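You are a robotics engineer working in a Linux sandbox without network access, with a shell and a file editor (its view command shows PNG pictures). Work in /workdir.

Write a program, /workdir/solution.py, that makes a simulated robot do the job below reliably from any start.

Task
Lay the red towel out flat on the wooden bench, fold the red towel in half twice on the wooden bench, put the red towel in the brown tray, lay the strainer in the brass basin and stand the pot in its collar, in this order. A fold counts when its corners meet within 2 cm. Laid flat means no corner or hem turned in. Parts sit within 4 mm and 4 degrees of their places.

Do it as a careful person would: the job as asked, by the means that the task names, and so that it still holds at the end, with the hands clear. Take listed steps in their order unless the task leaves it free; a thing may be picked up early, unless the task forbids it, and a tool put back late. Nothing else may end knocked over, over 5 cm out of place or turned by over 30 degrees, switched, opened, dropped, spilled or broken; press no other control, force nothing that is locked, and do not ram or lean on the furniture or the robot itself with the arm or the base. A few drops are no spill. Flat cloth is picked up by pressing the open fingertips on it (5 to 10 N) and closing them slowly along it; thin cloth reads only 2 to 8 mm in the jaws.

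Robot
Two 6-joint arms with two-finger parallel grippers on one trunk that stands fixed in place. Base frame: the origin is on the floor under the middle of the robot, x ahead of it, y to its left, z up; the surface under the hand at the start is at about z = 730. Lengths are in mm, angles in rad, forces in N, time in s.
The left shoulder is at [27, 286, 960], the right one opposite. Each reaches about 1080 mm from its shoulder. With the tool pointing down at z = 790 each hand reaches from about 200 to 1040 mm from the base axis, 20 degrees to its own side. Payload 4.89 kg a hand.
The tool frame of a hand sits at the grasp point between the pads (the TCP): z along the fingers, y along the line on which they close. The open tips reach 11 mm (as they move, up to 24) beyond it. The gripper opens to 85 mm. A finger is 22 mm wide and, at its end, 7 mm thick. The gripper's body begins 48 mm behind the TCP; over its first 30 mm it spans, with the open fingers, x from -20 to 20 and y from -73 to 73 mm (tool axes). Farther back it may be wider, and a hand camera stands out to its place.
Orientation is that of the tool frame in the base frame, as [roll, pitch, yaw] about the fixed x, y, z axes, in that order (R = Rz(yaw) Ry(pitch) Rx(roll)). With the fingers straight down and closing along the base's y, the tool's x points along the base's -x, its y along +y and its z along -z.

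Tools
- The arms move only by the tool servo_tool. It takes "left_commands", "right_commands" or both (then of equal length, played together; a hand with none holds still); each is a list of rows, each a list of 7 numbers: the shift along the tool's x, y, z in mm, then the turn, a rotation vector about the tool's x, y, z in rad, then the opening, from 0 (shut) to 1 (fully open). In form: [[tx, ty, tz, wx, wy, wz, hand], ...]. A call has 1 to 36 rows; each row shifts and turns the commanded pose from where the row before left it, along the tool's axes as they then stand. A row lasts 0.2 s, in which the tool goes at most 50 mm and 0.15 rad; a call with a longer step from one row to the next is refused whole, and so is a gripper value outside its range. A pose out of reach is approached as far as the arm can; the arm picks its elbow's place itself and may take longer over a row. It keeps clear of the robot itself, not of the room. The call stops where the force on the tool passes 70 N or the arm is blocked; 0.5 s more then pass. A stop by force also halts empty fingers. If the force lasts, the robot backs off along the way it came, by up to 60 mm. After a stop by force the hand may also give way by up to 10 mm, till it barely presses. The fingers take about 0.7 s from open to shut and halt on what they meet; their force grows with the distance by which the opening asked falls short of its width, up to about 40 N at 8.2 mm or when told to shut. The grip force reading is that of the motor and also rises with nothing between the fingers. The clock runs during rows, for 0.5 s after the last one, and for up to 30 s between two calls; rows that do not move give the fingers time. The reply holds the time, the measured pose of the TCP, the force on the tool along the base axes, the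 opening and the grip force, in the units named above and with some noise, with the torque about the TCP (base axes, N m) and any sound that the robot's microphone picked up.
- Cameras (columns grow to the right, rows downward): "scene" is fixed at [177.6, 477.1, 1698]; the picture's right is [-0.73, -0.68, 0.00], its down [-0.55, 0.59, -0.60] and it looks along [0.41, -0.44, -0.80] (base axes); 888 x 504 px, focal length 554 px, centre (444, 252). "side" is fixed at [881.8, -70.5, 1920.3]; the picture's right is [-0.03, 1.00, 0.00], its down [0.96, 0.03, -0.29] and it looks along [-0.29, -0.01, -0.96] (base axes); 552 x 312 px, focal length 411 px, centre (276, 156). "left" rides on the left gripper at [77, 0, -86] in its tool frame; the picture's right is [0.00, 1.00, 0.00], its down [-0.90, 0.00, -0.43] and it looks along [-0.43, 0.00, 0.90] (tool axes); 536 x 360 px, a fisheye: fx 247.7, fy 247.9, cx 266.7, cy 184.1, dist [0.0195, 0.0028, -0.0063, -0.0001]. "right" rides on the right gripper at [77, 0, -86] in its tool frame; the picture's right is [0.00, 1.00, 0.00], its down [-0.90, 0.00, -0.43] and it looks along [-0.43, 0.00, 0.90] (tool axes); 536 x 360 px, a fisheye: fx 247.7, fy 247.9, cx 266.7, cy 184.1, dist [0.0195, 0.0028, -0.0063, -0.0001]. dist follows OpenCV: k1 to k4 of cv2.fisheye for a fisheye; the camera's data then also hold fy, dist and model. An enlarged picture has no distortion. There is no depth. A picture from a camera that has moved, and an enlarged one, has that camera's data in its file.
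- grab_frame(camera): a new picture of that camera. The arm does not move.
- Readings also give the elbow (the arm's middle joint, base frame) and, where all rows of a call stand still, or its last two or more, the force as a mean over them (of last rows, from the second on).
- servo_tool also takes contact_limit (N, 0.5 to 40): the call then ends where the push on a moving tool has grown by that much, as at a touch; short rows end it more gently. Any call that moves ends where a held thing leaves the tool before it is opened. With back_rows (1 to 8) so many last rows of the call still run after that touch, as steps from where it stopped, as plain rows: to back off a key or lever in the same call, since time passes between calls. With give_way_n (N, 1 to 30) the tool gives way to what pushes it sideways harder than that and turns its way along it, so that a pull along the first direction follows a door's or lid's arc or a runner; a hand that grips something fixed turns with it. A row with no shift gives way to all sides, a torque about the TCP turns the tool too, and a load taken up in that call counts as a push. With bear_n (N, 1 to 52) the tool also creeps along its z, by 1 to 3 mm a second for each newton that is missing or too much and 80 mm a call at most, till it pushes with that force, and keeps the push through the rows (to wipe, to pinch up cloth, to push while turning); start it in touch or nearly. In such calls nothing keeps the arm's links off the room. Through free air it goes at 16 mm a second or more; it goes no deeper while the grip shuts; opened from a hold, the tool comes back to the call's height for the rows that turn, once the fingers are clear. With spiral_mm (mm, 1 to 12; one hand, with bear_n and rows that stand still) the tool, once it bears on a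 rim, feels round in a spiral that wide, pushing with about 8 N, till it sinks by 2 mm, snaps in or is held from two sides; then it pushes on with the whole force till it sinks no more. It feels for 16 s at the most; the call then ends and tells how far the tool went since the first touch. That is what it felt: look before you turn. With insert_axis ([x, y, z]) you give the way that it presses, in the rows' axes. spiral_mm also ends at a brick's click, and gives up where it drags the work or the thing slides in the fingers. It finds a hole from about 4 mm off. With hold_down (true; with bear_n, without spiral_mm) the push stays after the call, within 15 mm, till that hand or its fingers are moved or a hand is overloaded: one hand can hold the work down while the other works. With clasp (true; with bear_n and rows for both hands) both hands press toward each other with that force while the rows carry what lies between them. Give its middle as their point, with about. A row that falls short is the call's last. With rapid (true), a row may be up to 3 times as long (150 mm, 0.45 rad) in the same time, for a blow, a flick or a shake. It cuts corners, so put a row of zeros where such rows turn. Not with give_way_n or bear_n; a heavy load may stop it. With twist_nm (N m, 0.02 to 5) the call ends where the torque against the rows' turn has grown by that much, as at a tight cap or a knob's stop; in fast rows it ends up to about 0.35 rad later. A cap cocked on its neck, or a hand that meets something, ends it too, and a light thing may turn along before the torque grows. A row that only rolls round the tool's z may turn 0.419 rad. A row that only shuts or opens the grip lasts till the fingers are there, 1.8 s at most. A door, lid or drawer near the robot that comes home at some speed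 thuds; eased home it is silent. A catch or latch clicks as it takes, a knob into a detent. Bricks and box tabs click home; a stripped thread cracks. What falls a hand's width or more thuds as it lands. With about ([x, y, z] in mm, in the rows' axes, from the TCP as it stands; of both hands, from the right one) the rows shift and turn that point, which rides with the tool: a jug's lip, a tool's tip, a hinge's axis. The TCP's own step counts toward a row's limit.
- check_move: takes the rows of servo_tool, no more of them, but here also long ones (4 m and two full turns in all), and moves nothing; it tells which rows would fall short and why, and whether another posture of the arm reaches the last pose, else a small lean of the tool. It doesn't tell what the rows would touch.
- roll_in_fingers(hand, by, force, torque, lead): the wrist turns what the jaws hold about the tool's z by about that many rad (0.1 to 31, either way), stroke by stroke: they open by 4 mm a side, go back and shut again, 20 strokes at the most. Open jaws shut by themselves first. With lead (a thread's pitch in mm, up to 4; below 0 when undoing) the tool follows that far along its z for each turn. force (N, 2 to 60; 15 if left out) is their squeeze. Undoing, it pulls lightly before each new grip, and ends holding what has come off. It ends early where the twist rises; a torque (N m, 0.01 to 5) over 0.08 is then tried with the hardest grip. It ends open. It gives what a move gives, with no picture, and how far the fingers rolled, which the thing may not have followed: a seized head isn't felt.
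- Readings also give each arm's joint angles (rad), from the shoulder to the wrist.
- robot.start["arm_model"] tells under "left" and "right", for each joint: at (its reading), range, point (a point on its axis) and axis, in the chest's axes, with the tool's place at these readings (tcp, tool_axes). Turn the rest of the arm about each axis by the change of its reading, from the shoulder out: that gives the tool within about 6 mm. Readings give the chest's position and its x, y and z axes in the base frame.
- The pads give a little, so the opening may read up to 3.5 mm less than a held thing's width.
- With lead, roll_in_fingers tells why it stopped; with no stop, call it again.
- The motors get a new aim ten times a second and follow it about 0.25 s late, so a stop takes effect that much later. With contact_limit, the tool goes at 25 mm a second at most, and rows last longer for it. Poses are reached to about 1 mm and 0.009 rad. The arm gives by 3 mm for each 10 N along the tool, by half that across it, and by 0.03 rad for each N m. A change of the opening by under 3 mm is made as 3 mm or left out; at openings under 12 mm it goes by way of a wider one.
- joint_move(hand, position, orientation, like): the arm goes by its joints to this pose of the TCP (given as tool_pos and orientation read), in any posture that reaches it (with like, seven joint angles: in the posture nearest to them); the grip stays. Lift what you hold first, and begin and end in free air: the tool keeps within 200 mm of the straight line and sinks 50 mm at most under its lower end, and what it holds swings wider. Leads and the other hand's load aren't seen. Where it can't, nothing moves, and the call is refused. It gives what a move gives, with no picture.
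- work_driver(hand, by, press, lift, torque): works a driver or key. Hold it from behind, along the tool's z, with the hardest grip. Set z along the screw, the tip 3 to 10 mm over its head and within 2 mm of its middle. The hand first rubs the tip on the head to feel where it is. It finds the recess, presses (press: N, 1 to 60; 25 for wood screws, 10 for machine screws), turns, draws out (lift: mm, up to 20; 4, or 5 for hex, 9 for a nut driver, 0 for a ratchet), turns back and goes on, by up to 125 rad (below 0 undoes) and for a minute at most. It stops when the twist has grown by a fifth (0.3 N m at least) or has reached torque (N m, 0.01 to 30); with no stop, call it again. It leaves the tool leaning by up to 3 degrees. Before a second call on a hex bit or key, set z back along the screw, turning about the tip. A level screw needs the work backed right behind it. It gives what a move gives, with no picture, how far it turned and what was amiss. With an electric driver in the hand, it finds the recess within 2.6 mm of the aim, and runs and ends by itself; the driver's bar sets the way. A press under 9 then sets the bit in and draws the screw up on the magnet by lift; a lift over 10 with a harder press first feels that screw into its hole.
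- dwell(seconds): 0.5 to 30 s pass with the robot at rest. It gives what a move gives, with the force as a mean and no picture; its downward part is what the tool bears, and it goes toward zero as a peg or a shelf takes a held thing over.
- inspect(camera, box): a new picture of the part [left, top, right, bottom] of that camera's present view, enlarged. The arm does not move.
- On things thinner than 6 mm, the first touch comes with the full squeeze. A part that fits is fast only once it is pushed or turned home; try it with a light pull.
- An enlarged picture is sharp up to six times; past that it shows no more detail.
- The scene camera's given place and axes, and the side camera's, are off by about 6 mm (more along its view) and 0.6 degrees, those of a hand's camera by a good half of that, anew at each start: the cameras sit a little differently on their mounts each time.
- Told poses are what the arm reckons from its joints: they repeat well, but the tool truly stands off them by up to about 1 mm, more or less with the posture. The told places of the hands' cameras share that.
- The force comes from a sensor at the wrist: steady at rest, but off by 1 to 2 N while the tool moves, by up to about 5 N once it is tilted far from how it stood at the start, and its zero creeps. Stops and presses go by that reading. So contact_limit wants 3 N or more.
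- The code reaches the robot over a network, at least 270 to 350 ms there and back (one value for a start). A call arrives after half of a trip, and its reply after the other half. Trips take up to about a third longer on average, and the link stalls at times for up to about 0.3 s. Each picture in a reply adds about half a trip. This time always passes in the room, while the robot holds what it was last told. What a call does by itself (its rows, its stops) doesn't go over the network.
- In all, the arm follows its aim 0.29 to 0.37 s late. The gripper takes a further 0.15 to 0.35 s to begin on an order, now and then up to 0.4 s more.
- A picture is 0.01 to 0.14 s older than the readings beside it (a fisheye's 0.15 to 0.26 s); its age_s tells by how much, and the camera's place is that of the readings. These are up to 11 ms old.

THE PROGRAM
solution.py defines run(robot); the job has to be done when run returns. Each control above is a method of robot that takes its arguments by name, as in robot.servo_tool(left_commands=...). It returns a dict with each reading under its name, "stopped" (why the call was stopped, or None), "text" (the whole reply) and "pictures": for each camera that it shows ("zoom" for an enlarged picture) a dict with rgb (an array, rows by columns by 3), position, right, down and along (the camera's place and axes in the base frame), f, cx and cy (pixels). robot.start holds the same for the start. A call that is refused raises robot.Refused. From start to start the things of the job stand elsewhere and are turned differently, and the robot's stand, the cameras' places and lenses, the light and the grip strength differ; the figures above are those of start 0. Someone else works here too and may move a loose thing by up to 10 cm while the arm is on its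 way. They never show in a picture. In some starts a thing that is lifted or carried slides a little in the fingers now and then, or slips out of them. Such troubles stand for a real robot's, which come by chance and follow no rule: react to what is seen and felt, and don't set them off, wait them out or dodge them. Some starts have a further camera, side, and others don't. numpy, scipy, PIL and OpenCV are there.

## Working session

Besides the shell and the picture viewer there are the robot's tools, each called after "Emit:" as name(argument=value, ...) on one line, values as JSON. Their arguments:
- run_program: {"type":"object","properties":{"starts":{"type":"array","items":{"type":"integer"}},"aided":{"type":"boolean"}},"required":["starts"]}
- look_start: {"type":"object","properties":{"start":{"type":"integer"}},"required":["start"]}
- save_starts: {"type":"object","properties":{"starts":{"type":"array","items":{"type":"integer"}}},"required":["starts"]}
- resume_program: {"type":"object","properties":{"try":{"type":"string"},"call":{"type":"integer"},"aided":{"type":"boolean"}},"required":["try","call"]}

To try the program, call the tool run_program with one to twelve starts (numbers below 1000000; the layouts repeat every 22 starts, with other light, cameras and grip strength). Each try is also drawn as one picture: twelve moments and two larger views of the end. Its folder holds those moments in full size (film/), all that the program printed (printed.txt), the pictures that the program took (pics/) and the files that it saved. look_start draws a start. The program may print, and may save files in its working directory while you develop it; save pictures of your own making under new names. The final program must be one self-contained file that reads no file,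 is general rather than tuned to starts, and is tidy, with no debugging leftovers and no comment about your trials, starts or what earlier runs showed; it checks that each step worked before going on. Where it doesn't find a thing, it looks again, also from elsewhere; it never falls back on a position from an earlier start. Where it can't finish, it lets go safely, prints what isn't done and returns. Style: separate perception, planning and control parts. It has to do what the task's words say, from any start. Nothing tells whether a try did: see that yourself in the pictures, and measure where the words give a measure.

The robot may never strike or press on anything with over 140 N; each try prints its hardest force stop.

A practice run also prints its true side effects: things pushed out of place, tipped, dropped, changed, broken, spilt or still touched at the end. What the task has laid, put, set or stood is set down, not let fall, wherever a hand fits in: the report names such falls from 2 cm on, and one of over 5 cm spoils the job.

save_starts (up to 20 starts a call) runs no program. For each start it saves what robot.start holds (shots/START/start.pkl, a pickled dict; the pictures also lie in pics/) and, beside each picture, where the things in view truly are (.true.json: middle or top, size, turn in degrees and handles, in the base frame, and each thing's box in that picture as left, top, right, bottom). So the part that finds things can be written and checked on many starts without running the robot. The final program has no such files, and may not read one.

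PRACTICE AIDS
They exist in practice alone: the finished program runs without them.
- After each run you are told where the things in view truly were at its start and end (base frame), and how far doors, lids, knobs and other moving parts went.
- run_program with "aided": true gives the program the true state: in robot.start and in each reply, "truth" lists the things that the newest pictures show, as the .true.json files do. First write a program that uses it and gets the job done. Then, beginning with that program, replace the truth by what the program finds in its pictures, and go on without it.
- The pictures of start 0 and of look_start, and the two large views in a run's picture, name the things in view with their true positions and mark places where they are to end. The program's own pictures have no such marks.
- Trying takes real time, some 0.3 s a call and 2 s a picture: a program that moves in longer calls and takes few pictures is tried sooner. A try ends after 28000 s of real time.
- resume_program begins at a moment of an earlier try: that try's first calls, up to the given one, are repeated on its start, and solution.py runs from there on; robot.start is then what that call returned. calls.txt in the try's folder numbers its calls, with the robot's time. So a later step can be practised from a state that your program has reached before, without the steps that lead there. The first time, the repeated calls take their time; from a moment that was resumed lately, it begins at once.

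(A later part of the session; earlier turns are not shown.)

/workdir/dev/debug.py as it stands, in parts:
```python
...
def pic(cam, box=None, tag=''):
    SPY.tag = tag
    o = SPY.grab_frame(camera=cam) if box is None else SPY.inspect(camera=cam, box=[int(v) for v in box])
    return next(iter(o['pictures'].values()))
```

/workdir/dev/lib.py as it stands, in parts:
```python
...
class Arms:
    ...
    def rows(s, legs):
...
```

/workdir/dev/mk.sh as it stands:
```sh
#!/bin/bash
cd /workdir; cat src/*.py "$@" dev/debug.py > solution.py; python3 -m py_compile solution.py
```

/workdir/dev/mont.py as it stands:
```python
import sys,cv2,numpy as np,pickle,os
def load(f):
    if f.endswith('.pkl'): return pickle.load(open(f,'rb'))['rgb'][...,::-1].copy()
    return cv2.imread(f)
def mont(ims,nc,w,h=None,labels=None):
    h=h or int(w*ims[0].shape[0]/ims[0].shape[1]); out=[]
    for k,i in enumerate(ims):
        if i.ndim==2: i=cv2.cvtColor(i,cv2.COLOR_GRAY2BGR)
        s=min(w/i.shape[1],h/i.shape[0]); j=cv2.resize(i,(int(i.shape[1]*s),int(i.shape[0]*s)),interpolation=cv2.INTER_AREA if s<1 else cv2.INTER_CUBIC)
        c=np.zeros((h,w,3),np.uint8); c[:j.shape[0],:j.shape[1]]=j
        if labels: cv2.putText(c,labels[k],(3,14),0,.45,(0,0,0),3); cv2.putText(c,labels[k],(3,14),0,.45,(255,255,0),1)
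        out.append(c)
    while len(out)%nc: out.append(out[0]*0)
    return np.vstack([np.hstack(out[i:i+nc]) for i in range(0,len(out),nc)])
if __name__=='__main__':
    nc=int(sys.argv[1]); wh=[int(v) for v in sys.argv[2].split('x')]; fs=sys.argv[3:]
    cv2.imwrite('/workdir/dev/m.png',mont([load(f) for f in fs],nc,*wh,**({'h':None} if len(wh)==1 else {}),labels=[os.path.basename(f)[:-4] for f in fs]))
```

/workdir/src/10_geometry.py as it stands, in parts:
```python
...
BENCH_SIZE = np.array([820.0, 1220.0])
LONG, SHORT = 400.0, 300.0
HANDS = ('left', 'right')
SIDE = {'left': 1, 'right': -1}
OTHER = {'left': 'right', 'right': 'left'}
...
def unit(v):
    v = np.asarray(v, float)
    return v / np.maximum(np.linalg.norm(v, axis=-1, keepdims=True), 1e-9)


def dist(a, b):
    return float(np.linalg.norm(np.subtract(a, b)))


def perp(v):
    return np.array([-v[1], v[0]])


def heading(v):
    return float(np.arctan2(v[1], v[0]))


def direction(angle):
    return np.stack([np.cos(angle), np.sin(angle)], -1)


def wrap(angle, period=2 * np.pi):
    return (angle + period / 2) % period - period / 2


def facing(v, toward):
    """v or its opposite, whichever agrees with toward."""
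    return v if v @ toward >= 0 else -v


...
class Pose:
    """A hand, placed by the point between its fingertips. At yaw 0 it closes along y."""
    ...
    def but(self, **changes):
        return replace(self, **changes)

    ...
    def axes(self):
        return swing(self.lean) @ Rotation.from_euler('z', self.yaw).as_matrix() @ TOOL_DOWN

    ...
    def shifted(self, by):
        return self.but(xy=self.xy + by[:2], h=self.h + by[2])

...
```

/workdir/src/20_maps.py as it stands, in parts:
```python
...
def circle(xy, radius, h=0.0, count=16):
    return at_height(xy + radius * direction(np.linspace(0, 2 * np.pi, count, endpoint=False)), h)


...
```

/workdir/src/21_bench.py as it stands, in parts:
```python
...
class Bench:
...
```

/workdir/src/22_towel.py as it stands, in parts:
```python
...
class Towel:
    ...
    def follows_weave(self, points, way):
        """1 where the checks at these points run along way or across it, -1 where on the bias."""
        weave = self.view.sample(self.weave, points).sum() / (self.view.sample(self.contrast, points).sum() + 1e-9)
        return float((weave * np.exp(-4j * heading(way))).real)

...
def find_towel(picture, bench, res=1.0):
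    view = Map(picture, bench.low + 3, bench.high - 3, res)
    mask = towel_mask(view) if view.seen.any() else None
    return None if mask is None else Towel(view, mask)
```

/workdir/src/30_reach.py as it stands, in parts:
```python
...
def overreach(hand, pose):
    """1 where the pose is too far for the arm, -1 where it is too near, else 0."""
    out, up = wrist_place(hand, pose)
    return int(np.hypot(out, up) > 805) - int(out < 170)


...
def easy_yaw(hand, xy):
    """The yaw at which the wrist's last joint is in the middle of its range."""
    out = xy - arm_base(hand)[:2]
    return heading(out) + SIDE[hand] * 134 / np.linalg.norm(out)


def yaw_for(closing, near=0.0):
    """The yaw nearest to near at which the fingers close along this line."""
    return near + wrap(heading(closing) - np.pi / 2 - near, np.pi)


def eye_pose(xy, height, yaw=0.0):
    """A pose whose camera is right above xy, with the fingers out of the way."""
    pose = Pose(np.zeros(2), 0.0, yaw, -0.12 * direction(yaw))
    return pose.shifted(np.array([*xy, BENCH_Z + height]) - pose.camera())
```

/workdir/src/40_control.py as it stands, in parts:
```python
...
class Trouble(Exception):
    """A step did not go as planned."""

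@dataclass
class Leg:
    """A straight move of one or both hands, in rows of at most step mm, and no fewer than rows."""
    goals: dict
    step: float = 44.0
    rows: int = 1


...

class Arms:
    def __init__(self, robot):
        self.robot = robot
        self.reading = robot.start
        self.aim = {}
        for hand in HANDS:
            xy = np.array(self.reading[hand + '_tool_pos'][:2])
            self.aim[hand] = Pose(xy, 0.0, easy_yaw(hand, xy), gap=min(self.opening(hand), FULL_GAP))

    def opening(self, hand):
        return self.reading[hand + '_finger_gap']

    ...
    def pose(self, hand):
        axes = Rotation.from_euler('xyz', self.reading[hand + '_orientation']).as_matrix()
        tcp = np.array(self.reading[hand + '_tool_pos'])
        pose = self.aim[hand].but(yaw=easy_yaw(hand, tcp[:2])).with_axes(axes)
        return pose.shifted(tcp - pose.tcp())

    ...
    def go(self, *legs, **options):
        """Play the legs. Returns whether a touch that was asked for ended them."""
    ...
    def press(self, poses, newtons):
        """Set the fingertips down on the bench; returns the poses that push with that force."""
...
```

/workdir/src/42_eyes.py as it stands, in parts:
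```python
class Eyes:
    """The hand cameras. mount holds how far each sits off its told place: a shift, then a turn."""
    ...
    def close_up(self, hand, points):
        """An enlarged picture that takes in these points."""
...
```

View /workdir/dev/m.png

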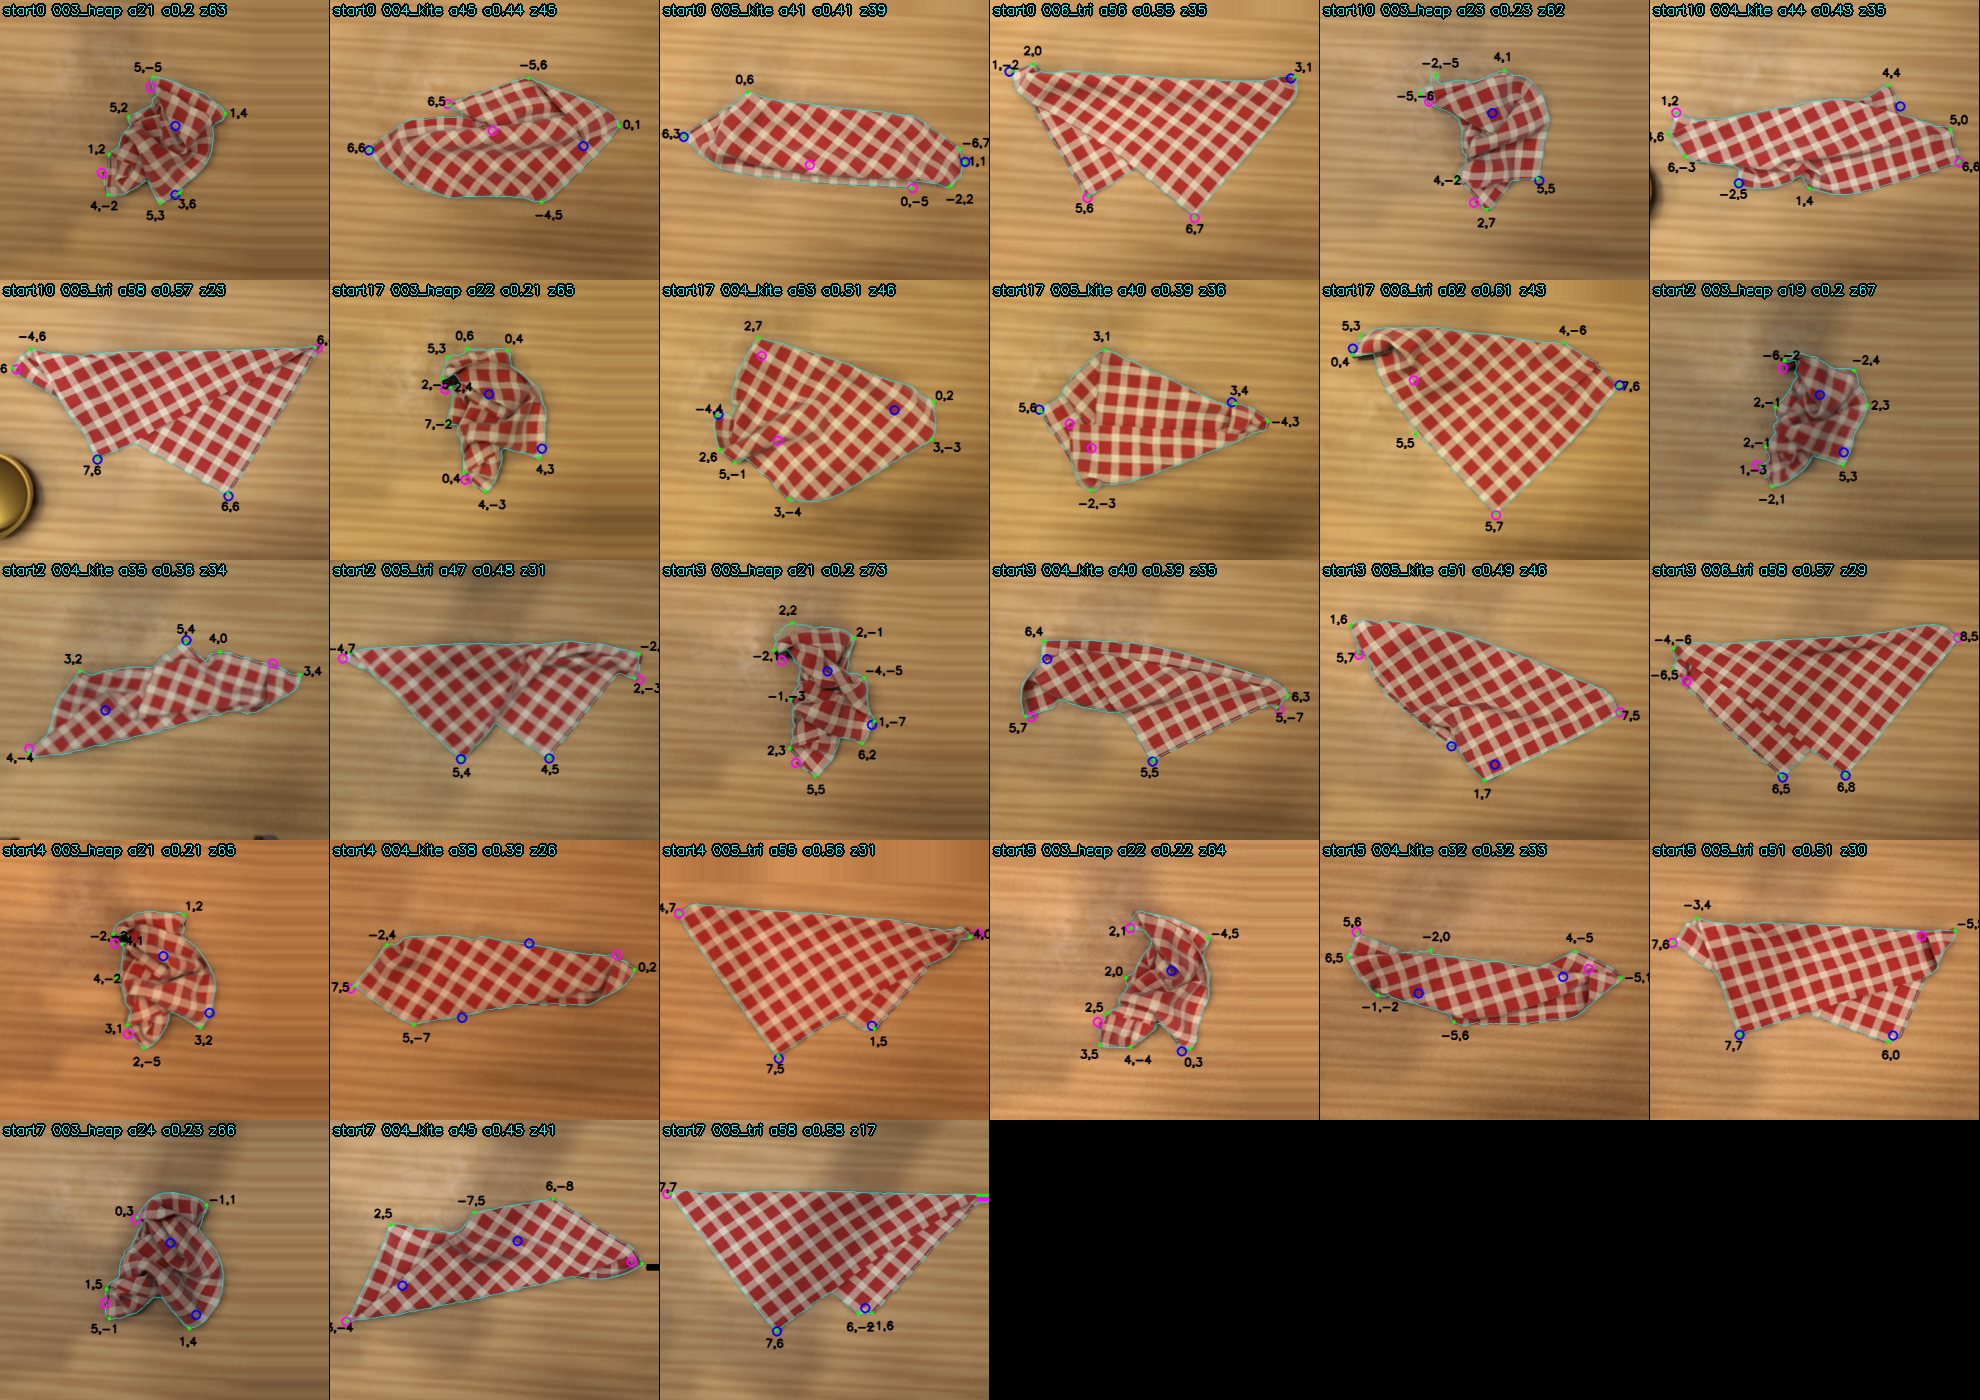

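```bash
cd /workdir && cat > src/32_cloth.py <<'E'
# ---------------------------------------------------------------------------
# Planning: the towel
# ---------------------------------------------------------------------------

TRAIL = 0.6


@dataclass
class Leg:
    """A straight move of one or both hands, in rows of at most step mm, and no fewer than rows."""
    goals: dict
    step: float = 44.0
    rows: int = 1


def alter(poses, **changes):
    return {hand: pose.but(**changes) for hand, pose in poses.items()}


@dataclass(frozen=True)
class Pinch:
    """One finger stands on the cloth, bite mm inward of xy; the other sweeps the edge up to it."""
    xy: np.ndarray
    inward: np.ndarray
    bite: float = 30.0
    yaw: float = 0.0

    def turned(self, near):
        return replace(self, yaw=yaw_for(self.inward, near))

    def open(self, h):
        gap = self.bite + 18
        return Pose(self.xy + self.inward * (self.bite - gap / 2), h, self.yaw, gap=gap)

    def shut(self, h):
        return Pose(self.xy + self.inward * self.bite, h, self.yaw, gap=0.0)


def corner_pinch(corner, hem, side, bite=27.0, inset=4.0):
    """A pinch along the side hem of a corner, so that the pads end up in line with the other hem."""
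    return Pinch(corner + inset * hem, side, bite)


def hem_pinch(tip, other):
    """How to take this tip so as to hang the towel from it and the other."""
    if tip.cornerness < 0.35:
        return Pinch(tip.xy, tip.inward)
    side, hem = sorted(tip.sides, key=lambda way: way @ (other.xy - tip.xy))
    return corner_pinch(tip.xy, hem, side)


def best_hem(towel):
    """The two tips most likely to be the ends of one hem, a long one if possible, or None."""
    best, best_score = None, -np.inf
    for pair in combinations(towel.tips, 2):
        a, b = (tip.xy for tip in pair)
        worse, better = sorted(max(tip.cornerness, 0) for tip in pair)
        if better < 0.35 or not 260 < dist(a, b) < 435:
            continue
        band = np.linspace(a, b, 100)[:, None] + np.outer(np.arange(-25, 26, 2), perp(unit(b - a)))
        weave = towel.follows_weave(band, b - a)
        score = 0.5 * better + worse + weave - abs(dist(a, b) - LONG) / 200
        if weave > 0.3 and score > best_score:
            best, best_score = pair, score
    return best


def far_ends(towel):
    return max(combinations(towel.tips, 2), key=lambda pair: dist(pair[0].xy, pair[1].xy))


def trail_path(hand, spot):
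    """Hang the towel from one hand and draw it out along the bench; its tail is then a corner."""
    way = np.array([0.0, SIDE[hand]])
    top = Pose(spot - 300 * way, 520, 0.0, -way, 0.0)
    return [Leg({hand: top}), Leg({hand: top}, rows=2),
            Leg({hand: top.but(xy=spot - 200 * way, h=440)}, step=30),
            Leg({hand: top.but(xy=spot + 245 * way, h=12, lean=-TRAIL * way)}, step=35)]


class Spread:
    """Hang the towel between both hands and lay it down toward the robot."""

    def __init__(self, pinches, spot):
        self.spot = spot
        given = dict(zip(HANDS, sorted(pinches, key=lambda pinch: -pinch.xy[1])))
        turn = wrap(np.pi / 2 - heading(given['left'].xy - given['right'].xy))
        self.pinches, self.hanging, self.landing = {}, {}, {}
        for hand, pinch in given.items():
            link = unit(given[OTHER[hand]].xy - pinch.xy)
            twist = turn + wrap(heading(facing(perp(link), pinch.inward)) - heading(pinch.inward))
            slant = -SIDE[hand] * np.clip(np.arcsin(pinch.inward @ link), 0, 1.0)
            self.pinches[hand] = pinch.turned(easy_yaw(hand, pinch.xy) - twist / 2)
            yaw = self.pinches[hand].yaw + twist
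            self.hanging[hand] = Pose(spot, 0.0, yaw, (0.0, 0.8 * slant), 0.0)
            self.landing[hand] = Pose(spot, 0.0, yaw + slant, TRAIL * direction(slant), 0.0)

    def both(self, poses, x, h, span):
        return {hand: pose.but(xy=self.spot + [x, SIDE[hand] * span / 2], h=h) for hand, pose in poses.items()}

    def raised(self):
        span = dist(*(pinch.shut(0).xy for pinch in self.pinches.values()))
        return Leg(self.both(self.hanging, 60, 340, max(span - 30, 200)))

    def stretched(self):
        return Leg(self.both(self.hanging, 60, 340, 525), step=4)

    def laid(self, span):
        drop = np.clip(LONG * SHORT / (span + 10), 240, LONG)
        x, span = -drop / 2, span - 12
        return [Leg(self.both(self.hanging, x + drop + 90, drop + 35, span)),
                Leg(self.both(self.hanging, x + drop + 10, drop - 15, span), step=25),
                Leg(self.both(self.landing, x + 25, 22, span), step=30),
                Leg(self.both(self.landing, x, 10, span), step=20)]


E
python3 - <<'E'
s=open('/workdir/src/40_control.py').read()
i=s.index('@dataclass\nclass Leg'); j=s.index('class Arms')
open('/workdir/src/40_control.py','w').write(s[:i]+s[j:])
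E
cat > src/50_towel.py <<'E'
# ---------------------------------------------------------------------------
# The job: the towel
# ---------------------------------------------------------------------------

class TowelWork:
    def __init__(self, arms, eyes, bench, spot):
        self.arms, self.eyes, self.bench, self.spot = arms, eyes, bench, spot
        self.parked = {hand: Pose(spot + [-60, SIDE[hand] * 470], 250) for hand in HANDS}

    def look(self, xy=None, yaw=0.0):
        xy = self.spot if xy is None else xy
        self.arms.go({'left': eye_pose(xy, 500, yaw), 'right': self.parked['right']})
        return find_towel(self.eyes.close_up('left', circle(xy, 330)), self.bench)

    def holding(self, hands):
        return all(self.arms.opening(hand) > 1.0 for hand in hands)

    def let_go(self, hands):
        poses = alter(self.arms.poses(hands), gap=24.0)
        self.arms.go(Leg(poses, rows=3), {hand: pose.shifted(-70 * pose.axes()[:, 2]) for hand, pose in poses.items()})

    def take(self, pinches):
        arms = self.arms
        above = {hand: pinch.open(110) for hand, pinch in pinches.items()}
        arms.go(above)
        down = arms.press(above, 8)
        arms.go(down, Leg({hand: pinch.shut(down[hand].h) for hand, pinch in pinches.items()}, rows=8),
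                {hand: pinch.shut(8) for hand, pinch in pinches.items()})
        if not self.holding(pinches):
            self.let_go(pinches)
            raise Trouble('the cloth was not caught')

    def trail(self, tip):
        pinch = Pinch(tip.xy, tip.inward).turned(0.0)
        hand = 'right' if overreach('left', pinch.shut(0)) > 0 else 'left'
        self.take({hand: pinch})
        self.arms.go({hand: pinch.shut(120)}, *trail_path(hand, self.spot))
        self.let_go([hand])

    def spread(self, pinches):
        arms, plan = self.arms, Spread(pinches, self.spot)
        self.take(plan.pinches)
        arms.go(alter(arms.poses(), h=90), plan.raised())
        arms.go(plan.stretched(), contact_limit=4)
        arms.go(*plan.laid(dist(arms.pose('left').xy, arms.pose('right').xy)))
        self.let_go(HANDS)


E
cat > dev/setup.py <<'E'
def setup(robot, cal=True):
    a = Arms(robot); eyes = Eyes(robot, a); T = SPY.truth
    if 'wooden bench' not in T: pic('left', None, 'cal')
    bx, by, _ = T['wooden bench']['top']; bench = Bench([bx, by]-BENCH_SIZE/2, [bx, by]+BENCH_SIZE/2)
    W = np.array([max(bench.low[0]+230, 580), np.clip(0, by+200, by+340)])
    w = TowelWork(a, eyes, bench, W)
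    c = np.array(T['red towel']['centre'][:2]) if 'red towel' in T else np.array([bx-100, by+430])
    if cal:
        SPY.tag = 'cal'
        t1, t2 = w.look(c, -np.pi/2), w.look(c, np.pi/2)
        off = (t2.middle-t1.middle)/2; R = a.pose('left').axes() @ np.array([[0, 1, 0], [-0.9, 0, -0.43], [-0.43, 0, 0.9]]).T
        eyes.mount['left'][:3] = R.T @ [*-off, 0]; SPY.truth['mount'] = eyes.mount
    SPY.tag = 'look'
    return w, c
E
cat > dev/e16.py <<'E'
def run(robot):
    w, c = setup(robot); t = w.look(c); n = 0
    for k in range(7):
        try:
            hem = best_hem(t); ends = far_ends(t)
            if hem: SPY.tag = 'hem'; n += 1; w.spread([hem_pinch(*hem), hem_pinch(*hem[::-1])])
            elif dist(ends[0].xy, ends[1].xy) > 425: SPY.tag = 'ends'; w.spread([Pinch(e.xy, e.inward) for e in ends])
            else: SPY.tag = 'kite'; w.trail(max(t.tips, key=lambda q: dist(q.xy, t.middle if k == 0 else w.spot+[0, 245])+150*max(0, q.cornerness-.15)))
        except Trouble as e: print(SPY.tag, e); SPY.tag += 'X'
        t = w.look()
        if n >= 2 and t.share > .85: break
E
dev/mk.sh dev/setup.py dev/e16.py
```

```text
(no output)
```

Emit:
run_program(starts=[0,2,3,4,7,10,17,5], aided=true)

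```text
start 0: the program ran to its end; ended at 212 s after 67 calls; force stops 0; side effects: none; picture: runs/019_start0/film.png
truly, at the start (base frame, mm): red towel middle [654.0, 333.0, 752.0], its own corners [[706.0, 233.0, 731.0], [629.0, 354.0, 731.0], [566.0, 313.0, 731.0], [742.0, 354.0, 731.0]], 20% lying open; wooden bench top [728.0, -120.0, 730.0], turned 90.0 degrees; towel tray top [451.0, -402.0, 735.0], turned -88.0 degrees; brass basin middle [680.0, -301.0, 755.0], turned -90.0 degrees; brass strainer middle [707.0, -528.0, 744.0], turned 36.0 degrees; brass water pot middle [827.0, -356.0, 783.0], turned 158.0 degrees; brown tray middle [451.0, -402.0, 741.0], turned -88.0 degrees; camera rig leaflet middle [467.0, -1044.0, 1213.0], turned -90.0 degrees
truly, at the end (base frame, mm): red towel middle [536.0, 86.0, 732.0], its own corners [[656.0, -118.0, 731.0], [643.0, 290.0, 741.0], [427.0, 289.0, 735.0], [446.0, -115.0, 733.0]], 84% lying open; wooden bench top [728.0, -120.0, 730.0], turned 90.0 degrees; towel tray top [451.0, -402.0, 735.0], turned -88.0 degrees; brass basin middle [680.0, -301.0, 755.0], turned -90.0 degrees; brass strainer middle [707.0, -528.0, 744.0], turned 36.0 degrees; brass water pot middle [827.0, -356.0, 783.0], turned 158.0 degrees; brown tray middle [451.0, -402.0, 741.0], turned -88.0 degrees; reed mat middle [728.0, -385.0, 732.0], turned -90.0 degrees

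start 2: the program ran to its end; ended at 213 s after 65 calls; force stops 0; side effects: none; picture: runs/019_start2/film.png
truly, at the start (base frame, mm): red towel middle [581.0, 140.0, 752.0], its own corners [[664.0, 48.0, 731.0], [549.0, 151.0, 733.0], [505.0, 90.0, 731.0], [643.0, 190.0, 731.0]], 20% lying open; wooden bench top [678.0, -270.0, 730.0], turned 90.0 degrees; towel tray top [416.0, -580.0, 735.0], turned -85.0 degrees; brass basin middle [656.0, -464.0, 755.0], turned -90.0 degrees; brass strainer middle [655.0, -636.0, 744.0], turned -90.0 degrees; brass water pot middle [812.0, -636.0, 783.0], turned -158.0 degrees; brown tray middle [416.0, -580.0, 741.0], turned -85.0 degrees
truly, at the end (base frame, mm): red towel middle [476.0, 15.0, 738.0], its own corners [[493.0, 230.0, 739.0], [588.0, -88.0, 734.0], [454.0, -231.0, 734.0], [616.0, 95.0, 731.0]], 42% lying open; wooden bench top [678.0, -270.0, 730.0], turned 90.0 degrees; towel tray top [416.0, -580.0, 735.0], turned -85.0 degrees; brass basin middle [656.0, -464.0, 755.0], turned -90.0 degrees; brass strainer middle [655.0, -636.0, 744.0], turned -90.0 degrees; brass water pot middle [812.0, -636.0, 783.0], turned -158.0 degrees; brown tray middle [416.0, -580.0, 741.0], turned -85.0 degrees; reed mat middle [705.0, -548.0, 732.0], turned -90.0 degrees
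ends the cloth was not caught

start 3: the program ran to its end; ended at 195 s after 61 calls; force stops 0; side effects: none; picture: runs/019_start3/film.png
truly, at the start (base frame, mm): red towel middle [548.0, 148.0, 754.0], its own corners [[661.0, 100.0, 731.0], [511.0, 152.0, 732.0], [493.0, 77.0, 731.0], [599.0, 225.0, 731.0]], 20% lying open; wooden bench top [678.0, -270.0, 730.0], turned 90.0 degrees; towel tray top [410.0, -521.0, 735.0], turned -92.0 degrees; brass basin middle [643.0, -453.0, 755.0], turned -80.0 degrees; brass strainer middle [672.0, -623.0, 744.0], turned -80.0 degrees; brass water pot middle [804.0, -517.0, 783.0], turned -36.0 degrees; brown tray middle [410.0, -521.0, 741.0], turned -92.0 degrees
truly, at the end (base frame, mm): red towel middle [498.0, 20.0, 735.0], its own corners [[634.0, -109.0, 731.0], [492.0, 204.0, 733.0], [614.0, 146.0, 731.0], [458.0, -226.0, 738.0]], 52% lying open; wooden bench top [678.0, -270.0, 730.0], turned 90.0 degrees; towel tray top [410.0, -521.0, 735.0], turned -92.0 degrees; brass basin middle [643.0, -453.0, 755.0], turned -80.0 degrees; brass strainer middle [672.0, -623.0, 744.0], turned -80.0 degrees; brass water pot middle [804.0, -517.0, 783.0], turned -36.0 degrees; brown tray middle [410.0, -521.0, 741.0], turned -92.0 degrees; reed mat middle [705.0, -527.0, 732.0], turned -80.0 degrees
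ends the cloth was not caught
ends stopped in row 18 (left hand): the held thing left the tool; the commanded pose is now the measured one

start 4: the program ran to its end; ended at 108 s after 32 calls; force stops 0; side effects: none; picture: runs/019_start4/film.png
truly, at the start (base frame, mm): red towel middle [759.0, 406.0, 752.0], its own corners [[857.0, 356.0, 731.0], [729.0, 414.0, 731.0], [708.0, 335.0, 731.0], [822.0, 490.0, 731.0]], 21% lying open; wooden bench top [828.0, -20.0, 730.0], turned 90.0 degrees; towel tray top [549.0, -268.0, 735.0], turned -92.0 degrees; brass basin middle [783.0, -236.0, 755.0], turned -86.0 degrees; brass strainer middle [791.0, -408.0, 744.0], turned -86.0 degrees; brass water pot middle [932.0, -419.0, 783.0], turned -165.0 degrees; brown tray middle [549.0, -268.0, 741.0], turned -92.0 degrees; reed mat middle [836.0, -317.0, 732.0], turned -86.0 degrees
truly, at the end (base frame, mm): red towel middle [625.0, 181.0, 732.0], its own corners [[771.0, 389.0, 732.0], [767.0, -26.0, 736.0], [482.0, -26.0, 744.0], [495.0, 386.0, 745.0]], 97% lying open; wooden bench top [828.0, -20.0, 730.0], turned 90.0 degrees; towel tray top [549.0, -268.0, 735.0], turned -92.0 degrees; brass basin middle [783.0, -236.0, 755.0], turned -86.0 degrees; brass strainer middle [791.0, -408.0, 744.0], turned -86.0 degrees; brass water pot middle [932.0, -419.0, 783.0], turned -165.0 degrees; brown tray middle [549.0, -268.0, 741.0], turned -92.0 degrees; reed mat middle [836.0, -317.0, 732.0], turned -86.0 degrees

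start 7: the program ran to its end; ended at 170 s after 55 calls; force stops 0; side effects: none; picture: runs/019_start7/film.png
truly, at the start (base frame, mm): red towel middle [537.0, 93.0, 750.0], its own corners [[608.0, -2.0, 731.0], [509.0, 106.0, 731.0], [470.0, 49.0, 731.0], [627.0, 148.0, 731.0]], 23% lying open; wooden bench top [628.0, -370.0, 730.0], turned 90.0 degrees; towel tray top [343.0, -623.0, 735.0], turned -91.0 degrees; brass basin middle [590.0, -547.0, 755.0], turned -86.0 degrees; brass strainer middle [601.0, -719.0, 744.0], turned -86.0 degrees; brass water pot middle [723.0, -694.0, 783.0], turned -177.0 degrees; brown tray middle [343.0, -623.0, 741.0], turned -91.0 degrees; reed mat middle [645.0, -627.0, 732.0], turned -86.0 degrees
truly, at the end (base frame, mm): red towel middle [742.0, -45.0, 743.0], its own corners [[801.0, 80.0, 732.0], [741.0, 42.0, 731.0], [641.0, -158.0, 738.0], [746.0, -146.0, 733.0]], 29% lying open; wooden bench top [628.0, -370.0, 730.0], turned 90.0 degrees; towel tray top [343.0, -623.0, 735.0], turned -91.0 degrees; brass basin middle [590.0, -547.0, 755.0], turned -86.0 degrees; brass strainer middle [601.0, -719.0, 744.0], turned -86.0 degrees; brass water pot middle [723.0, -694.0, 783.0], turned -177.0 degrees; reed mat middle [645.0, -627.0, 732.0], turned -86.0 degrees; brown tray middle [343.0, -623.0, 741.0], turned -91.0 degrees
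hem stopped in row 7 (left hand): the arm was blocked (hand on something outside); the commanded pose is now the measured one
kite the cloth was not caught
kite the cloth was not caught
kite the cloth was not caught
kite a pose was out of reach

start 10: the program ran to its end; ended at 107 s after 32 calls; force stops 0; side effects: none; picture: runs/019_start10/film.png
truly, at the start (base frame, mm): red towel middle [560.0, 224.0, 750.0], its own corners [[678.0, 197.0, 731.0], [531.0, 227.0, 731.0], [512.0, 123.0, 731.0], [642.0, 304.0, 731.0]], 23% lying open; wooden bench top [678.0, -170.0, 730.0], turned 90.0 degrees; towel tray top [404.0, -455.0, 735.0], turned -88.0 degrees; brass basin middle [641.0, -263.0, 754.0], turned -62.0 degrees; brass strainer middle [698.0, -571.0, 744.0], turned 106.0 degrees; brass water pot middle [798.0, -407.0, 783.0], turned 74.0 degrees; brown tray middle [404.0, -455.0, 741.0], turned -88.0 degrees; reed mat middle [678.0, -435.0, 732.0], turned -90.0 degrees
truly, at the end (base frame, mm): red towel middle [559.0, 33.0, 732.0], its own corners [[427.0, 238.0, 746.0], [414.0, -171.0, 731.0], [679.0, -176.0, 731.0], [690.0, 229.0, 732.0]], 92% lying open; wooden bench top [678.0, -170.0, 730.0], turned 90.0 degrees; towel tray top [404.0, -455.0, 735.0], turned -88.0 degrees; brass basin middle [641.0, -263.0, 754.0], turned -62.0 degrees; brass strainer middle [698.0, -571.0, 744.0], turned 106.0 degrees; brass water pot middle [798.0, -407.0, 783.0], turned 74.0 degrees; brown tray middle [404.0, -455.0, 741.0], turned -88.0 degrees; reed mat middle [678.0, -435.0, 732.0], turned -90.0 degrees

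start 17: the program ran to its end; ended at 206 s after 63 calls; force stops 0; side effects: none; picture: runs/019_start17/film.png
truly, at the start (base frame, mm): red towel middle [575.0, 161.0, 752.0], its own corners [[683.0, 120.0, 731.0], [543.0, 159.0, 731.0], [535.0, 87.0, 732.0], [632.0, 246.0, 731.0]], 21% lying open; wooden bench top [728.0, -270.0, 730.0], turned 90.0 degrees; towel tray top [453.0, -531.0, 735.0], turned -88.0 degrees; brass basin middle [701.0, -401.0, 755.0], turned -178.0 degrees; brass strainer middle [707.0, -705.0, 744.0], turned 91.0 degrees; brass water pot middle [872.0, -617.0, 781.0], turned 106.0 degrees; brown tray middle [453.0, -531.0, 741.0], turned -88.0 degrees; reed mat middle [733.0, -535.0, 732.0], turned -89.0 degrees
truly, at the end (base frame, mm): red towel middle [499.0, 47.0, 735.0], its own corners [[605.0, 229.0, 751.0], [614.0, -123.0, 743.0], [352.0, -144.0, 748.0], [459.0, 163.0, 753.0]], 83% lying open; wooden bench top [728.0, -270.0, 730.0], turned 90.0 degrees; towel tray top [453.0, -531.0, 735.0], turned -88.0 degrees; brass basin middle [701.0, -401.0, 755.0], turned -178.0 degrees; brass strainer middle [707.0, -705.0, 744.0], turned 91.0 degrees; brass water pot middle [872.0, -617.0, 781.0], turned 106.0 degrees; brown tray middle [453.0, -531.0, 741.0], turned -88.0 degrees; reed mat middle [733.0, -535.0, 732.0], turned -89.0 degrees
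ends stopped in row 17 (right hand): the held thing left the tool; the commanded pose is now the measured one

start 5: the program crashed; ended at 93 s after 30 calls; force stops 0; side effects: none; picture: runs/019_start5/film.png
truly, at the start (base frame, mm): red towel middle [515.0, 289.0, 749.0], its own corners [[575.0, 185.0, 731.0], [491.0, 306.0, 733.0], [421.0, 238.0, 731.0], [623.0, 323.0, 731.0]], 22% lying open; wooden bench top [628.0, -170.0, 730.0], turned 90.0 degrees; towel tray top [355.0, -435.0, 735.0], turned -87.0 degrees; brass basin middle [586.0, -349.0, 755.0], turned -90.0 degrees; brass strainer middle [646.0, -577.0, 744.0], turned 117.0 degrees; brass water pot middle [743.0, -405.0, 783.0], turned 146.0 degrees; reed mat middle [634.0, -433.0, 732.0], turned -90.0 degrees; brown tray middle [355.0, -435.0, 741.0], turned -87.0 degrees
truly, at the end (base frame, mm): red towel middle [818.0, -84.0, 773.0], its own corners [[820.0, 98.0, 731.0], [825.0, 19.0, 757.0], [812.0, -117.0, 926.0], [862.0, -141.0, 731.0]], 20% lying open; wooden bench top [628.0, -170.0, 730.0], turned 90.0 degrees; towel tray top [355.0, -435.0, 735.0], turned -87.0 degrees; brass basin middle [586.0, -349.0, 755.0], turned -90.0 degrees; brass strainer middle [646.0, -577.0, 744.0], turned 117.0 degrees; brass water pot middle [743.0, -405.0, 783.0], turned 146.0 degrees
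hem stopped in row 7 (left hand): the arm was blocked (hand on something outside); the commanded pose is now the measured one
Traceback (most recent call last):
  File "solution.py", line 643, in run
    _run(SPY)
    ~~~~^^^^^
  File "solution.py", line 612, in run
    t = w.look()
  File "solution.py", line 552, in look
    self.arms.go({'left': eye_pose(xy, 500, yaw), 'right': self.parked['right']})
    ~~~~~~~~~~~~^^^^^^^^^^^^^^^^^^^^^^^^^^^^^^^^^^^^^^^^^^^^^^^^^^^^^^^^^^^^^^^^^
  File "solution.py", line 508, in go
    raise Trouble(stopped or 'a pose was out of reach')
<run_path>.Trouble: stopped in row 1 (left hand): the arm was blocked (hand on something outside); the commanded pose is now the measured one
```

```bash
cd /workdir; python3 dev/show.py 6 330 $(for d in runs/019_*; do ls $d/p*.pkl | tail -n +4; done)
```

```text
(no output)
```

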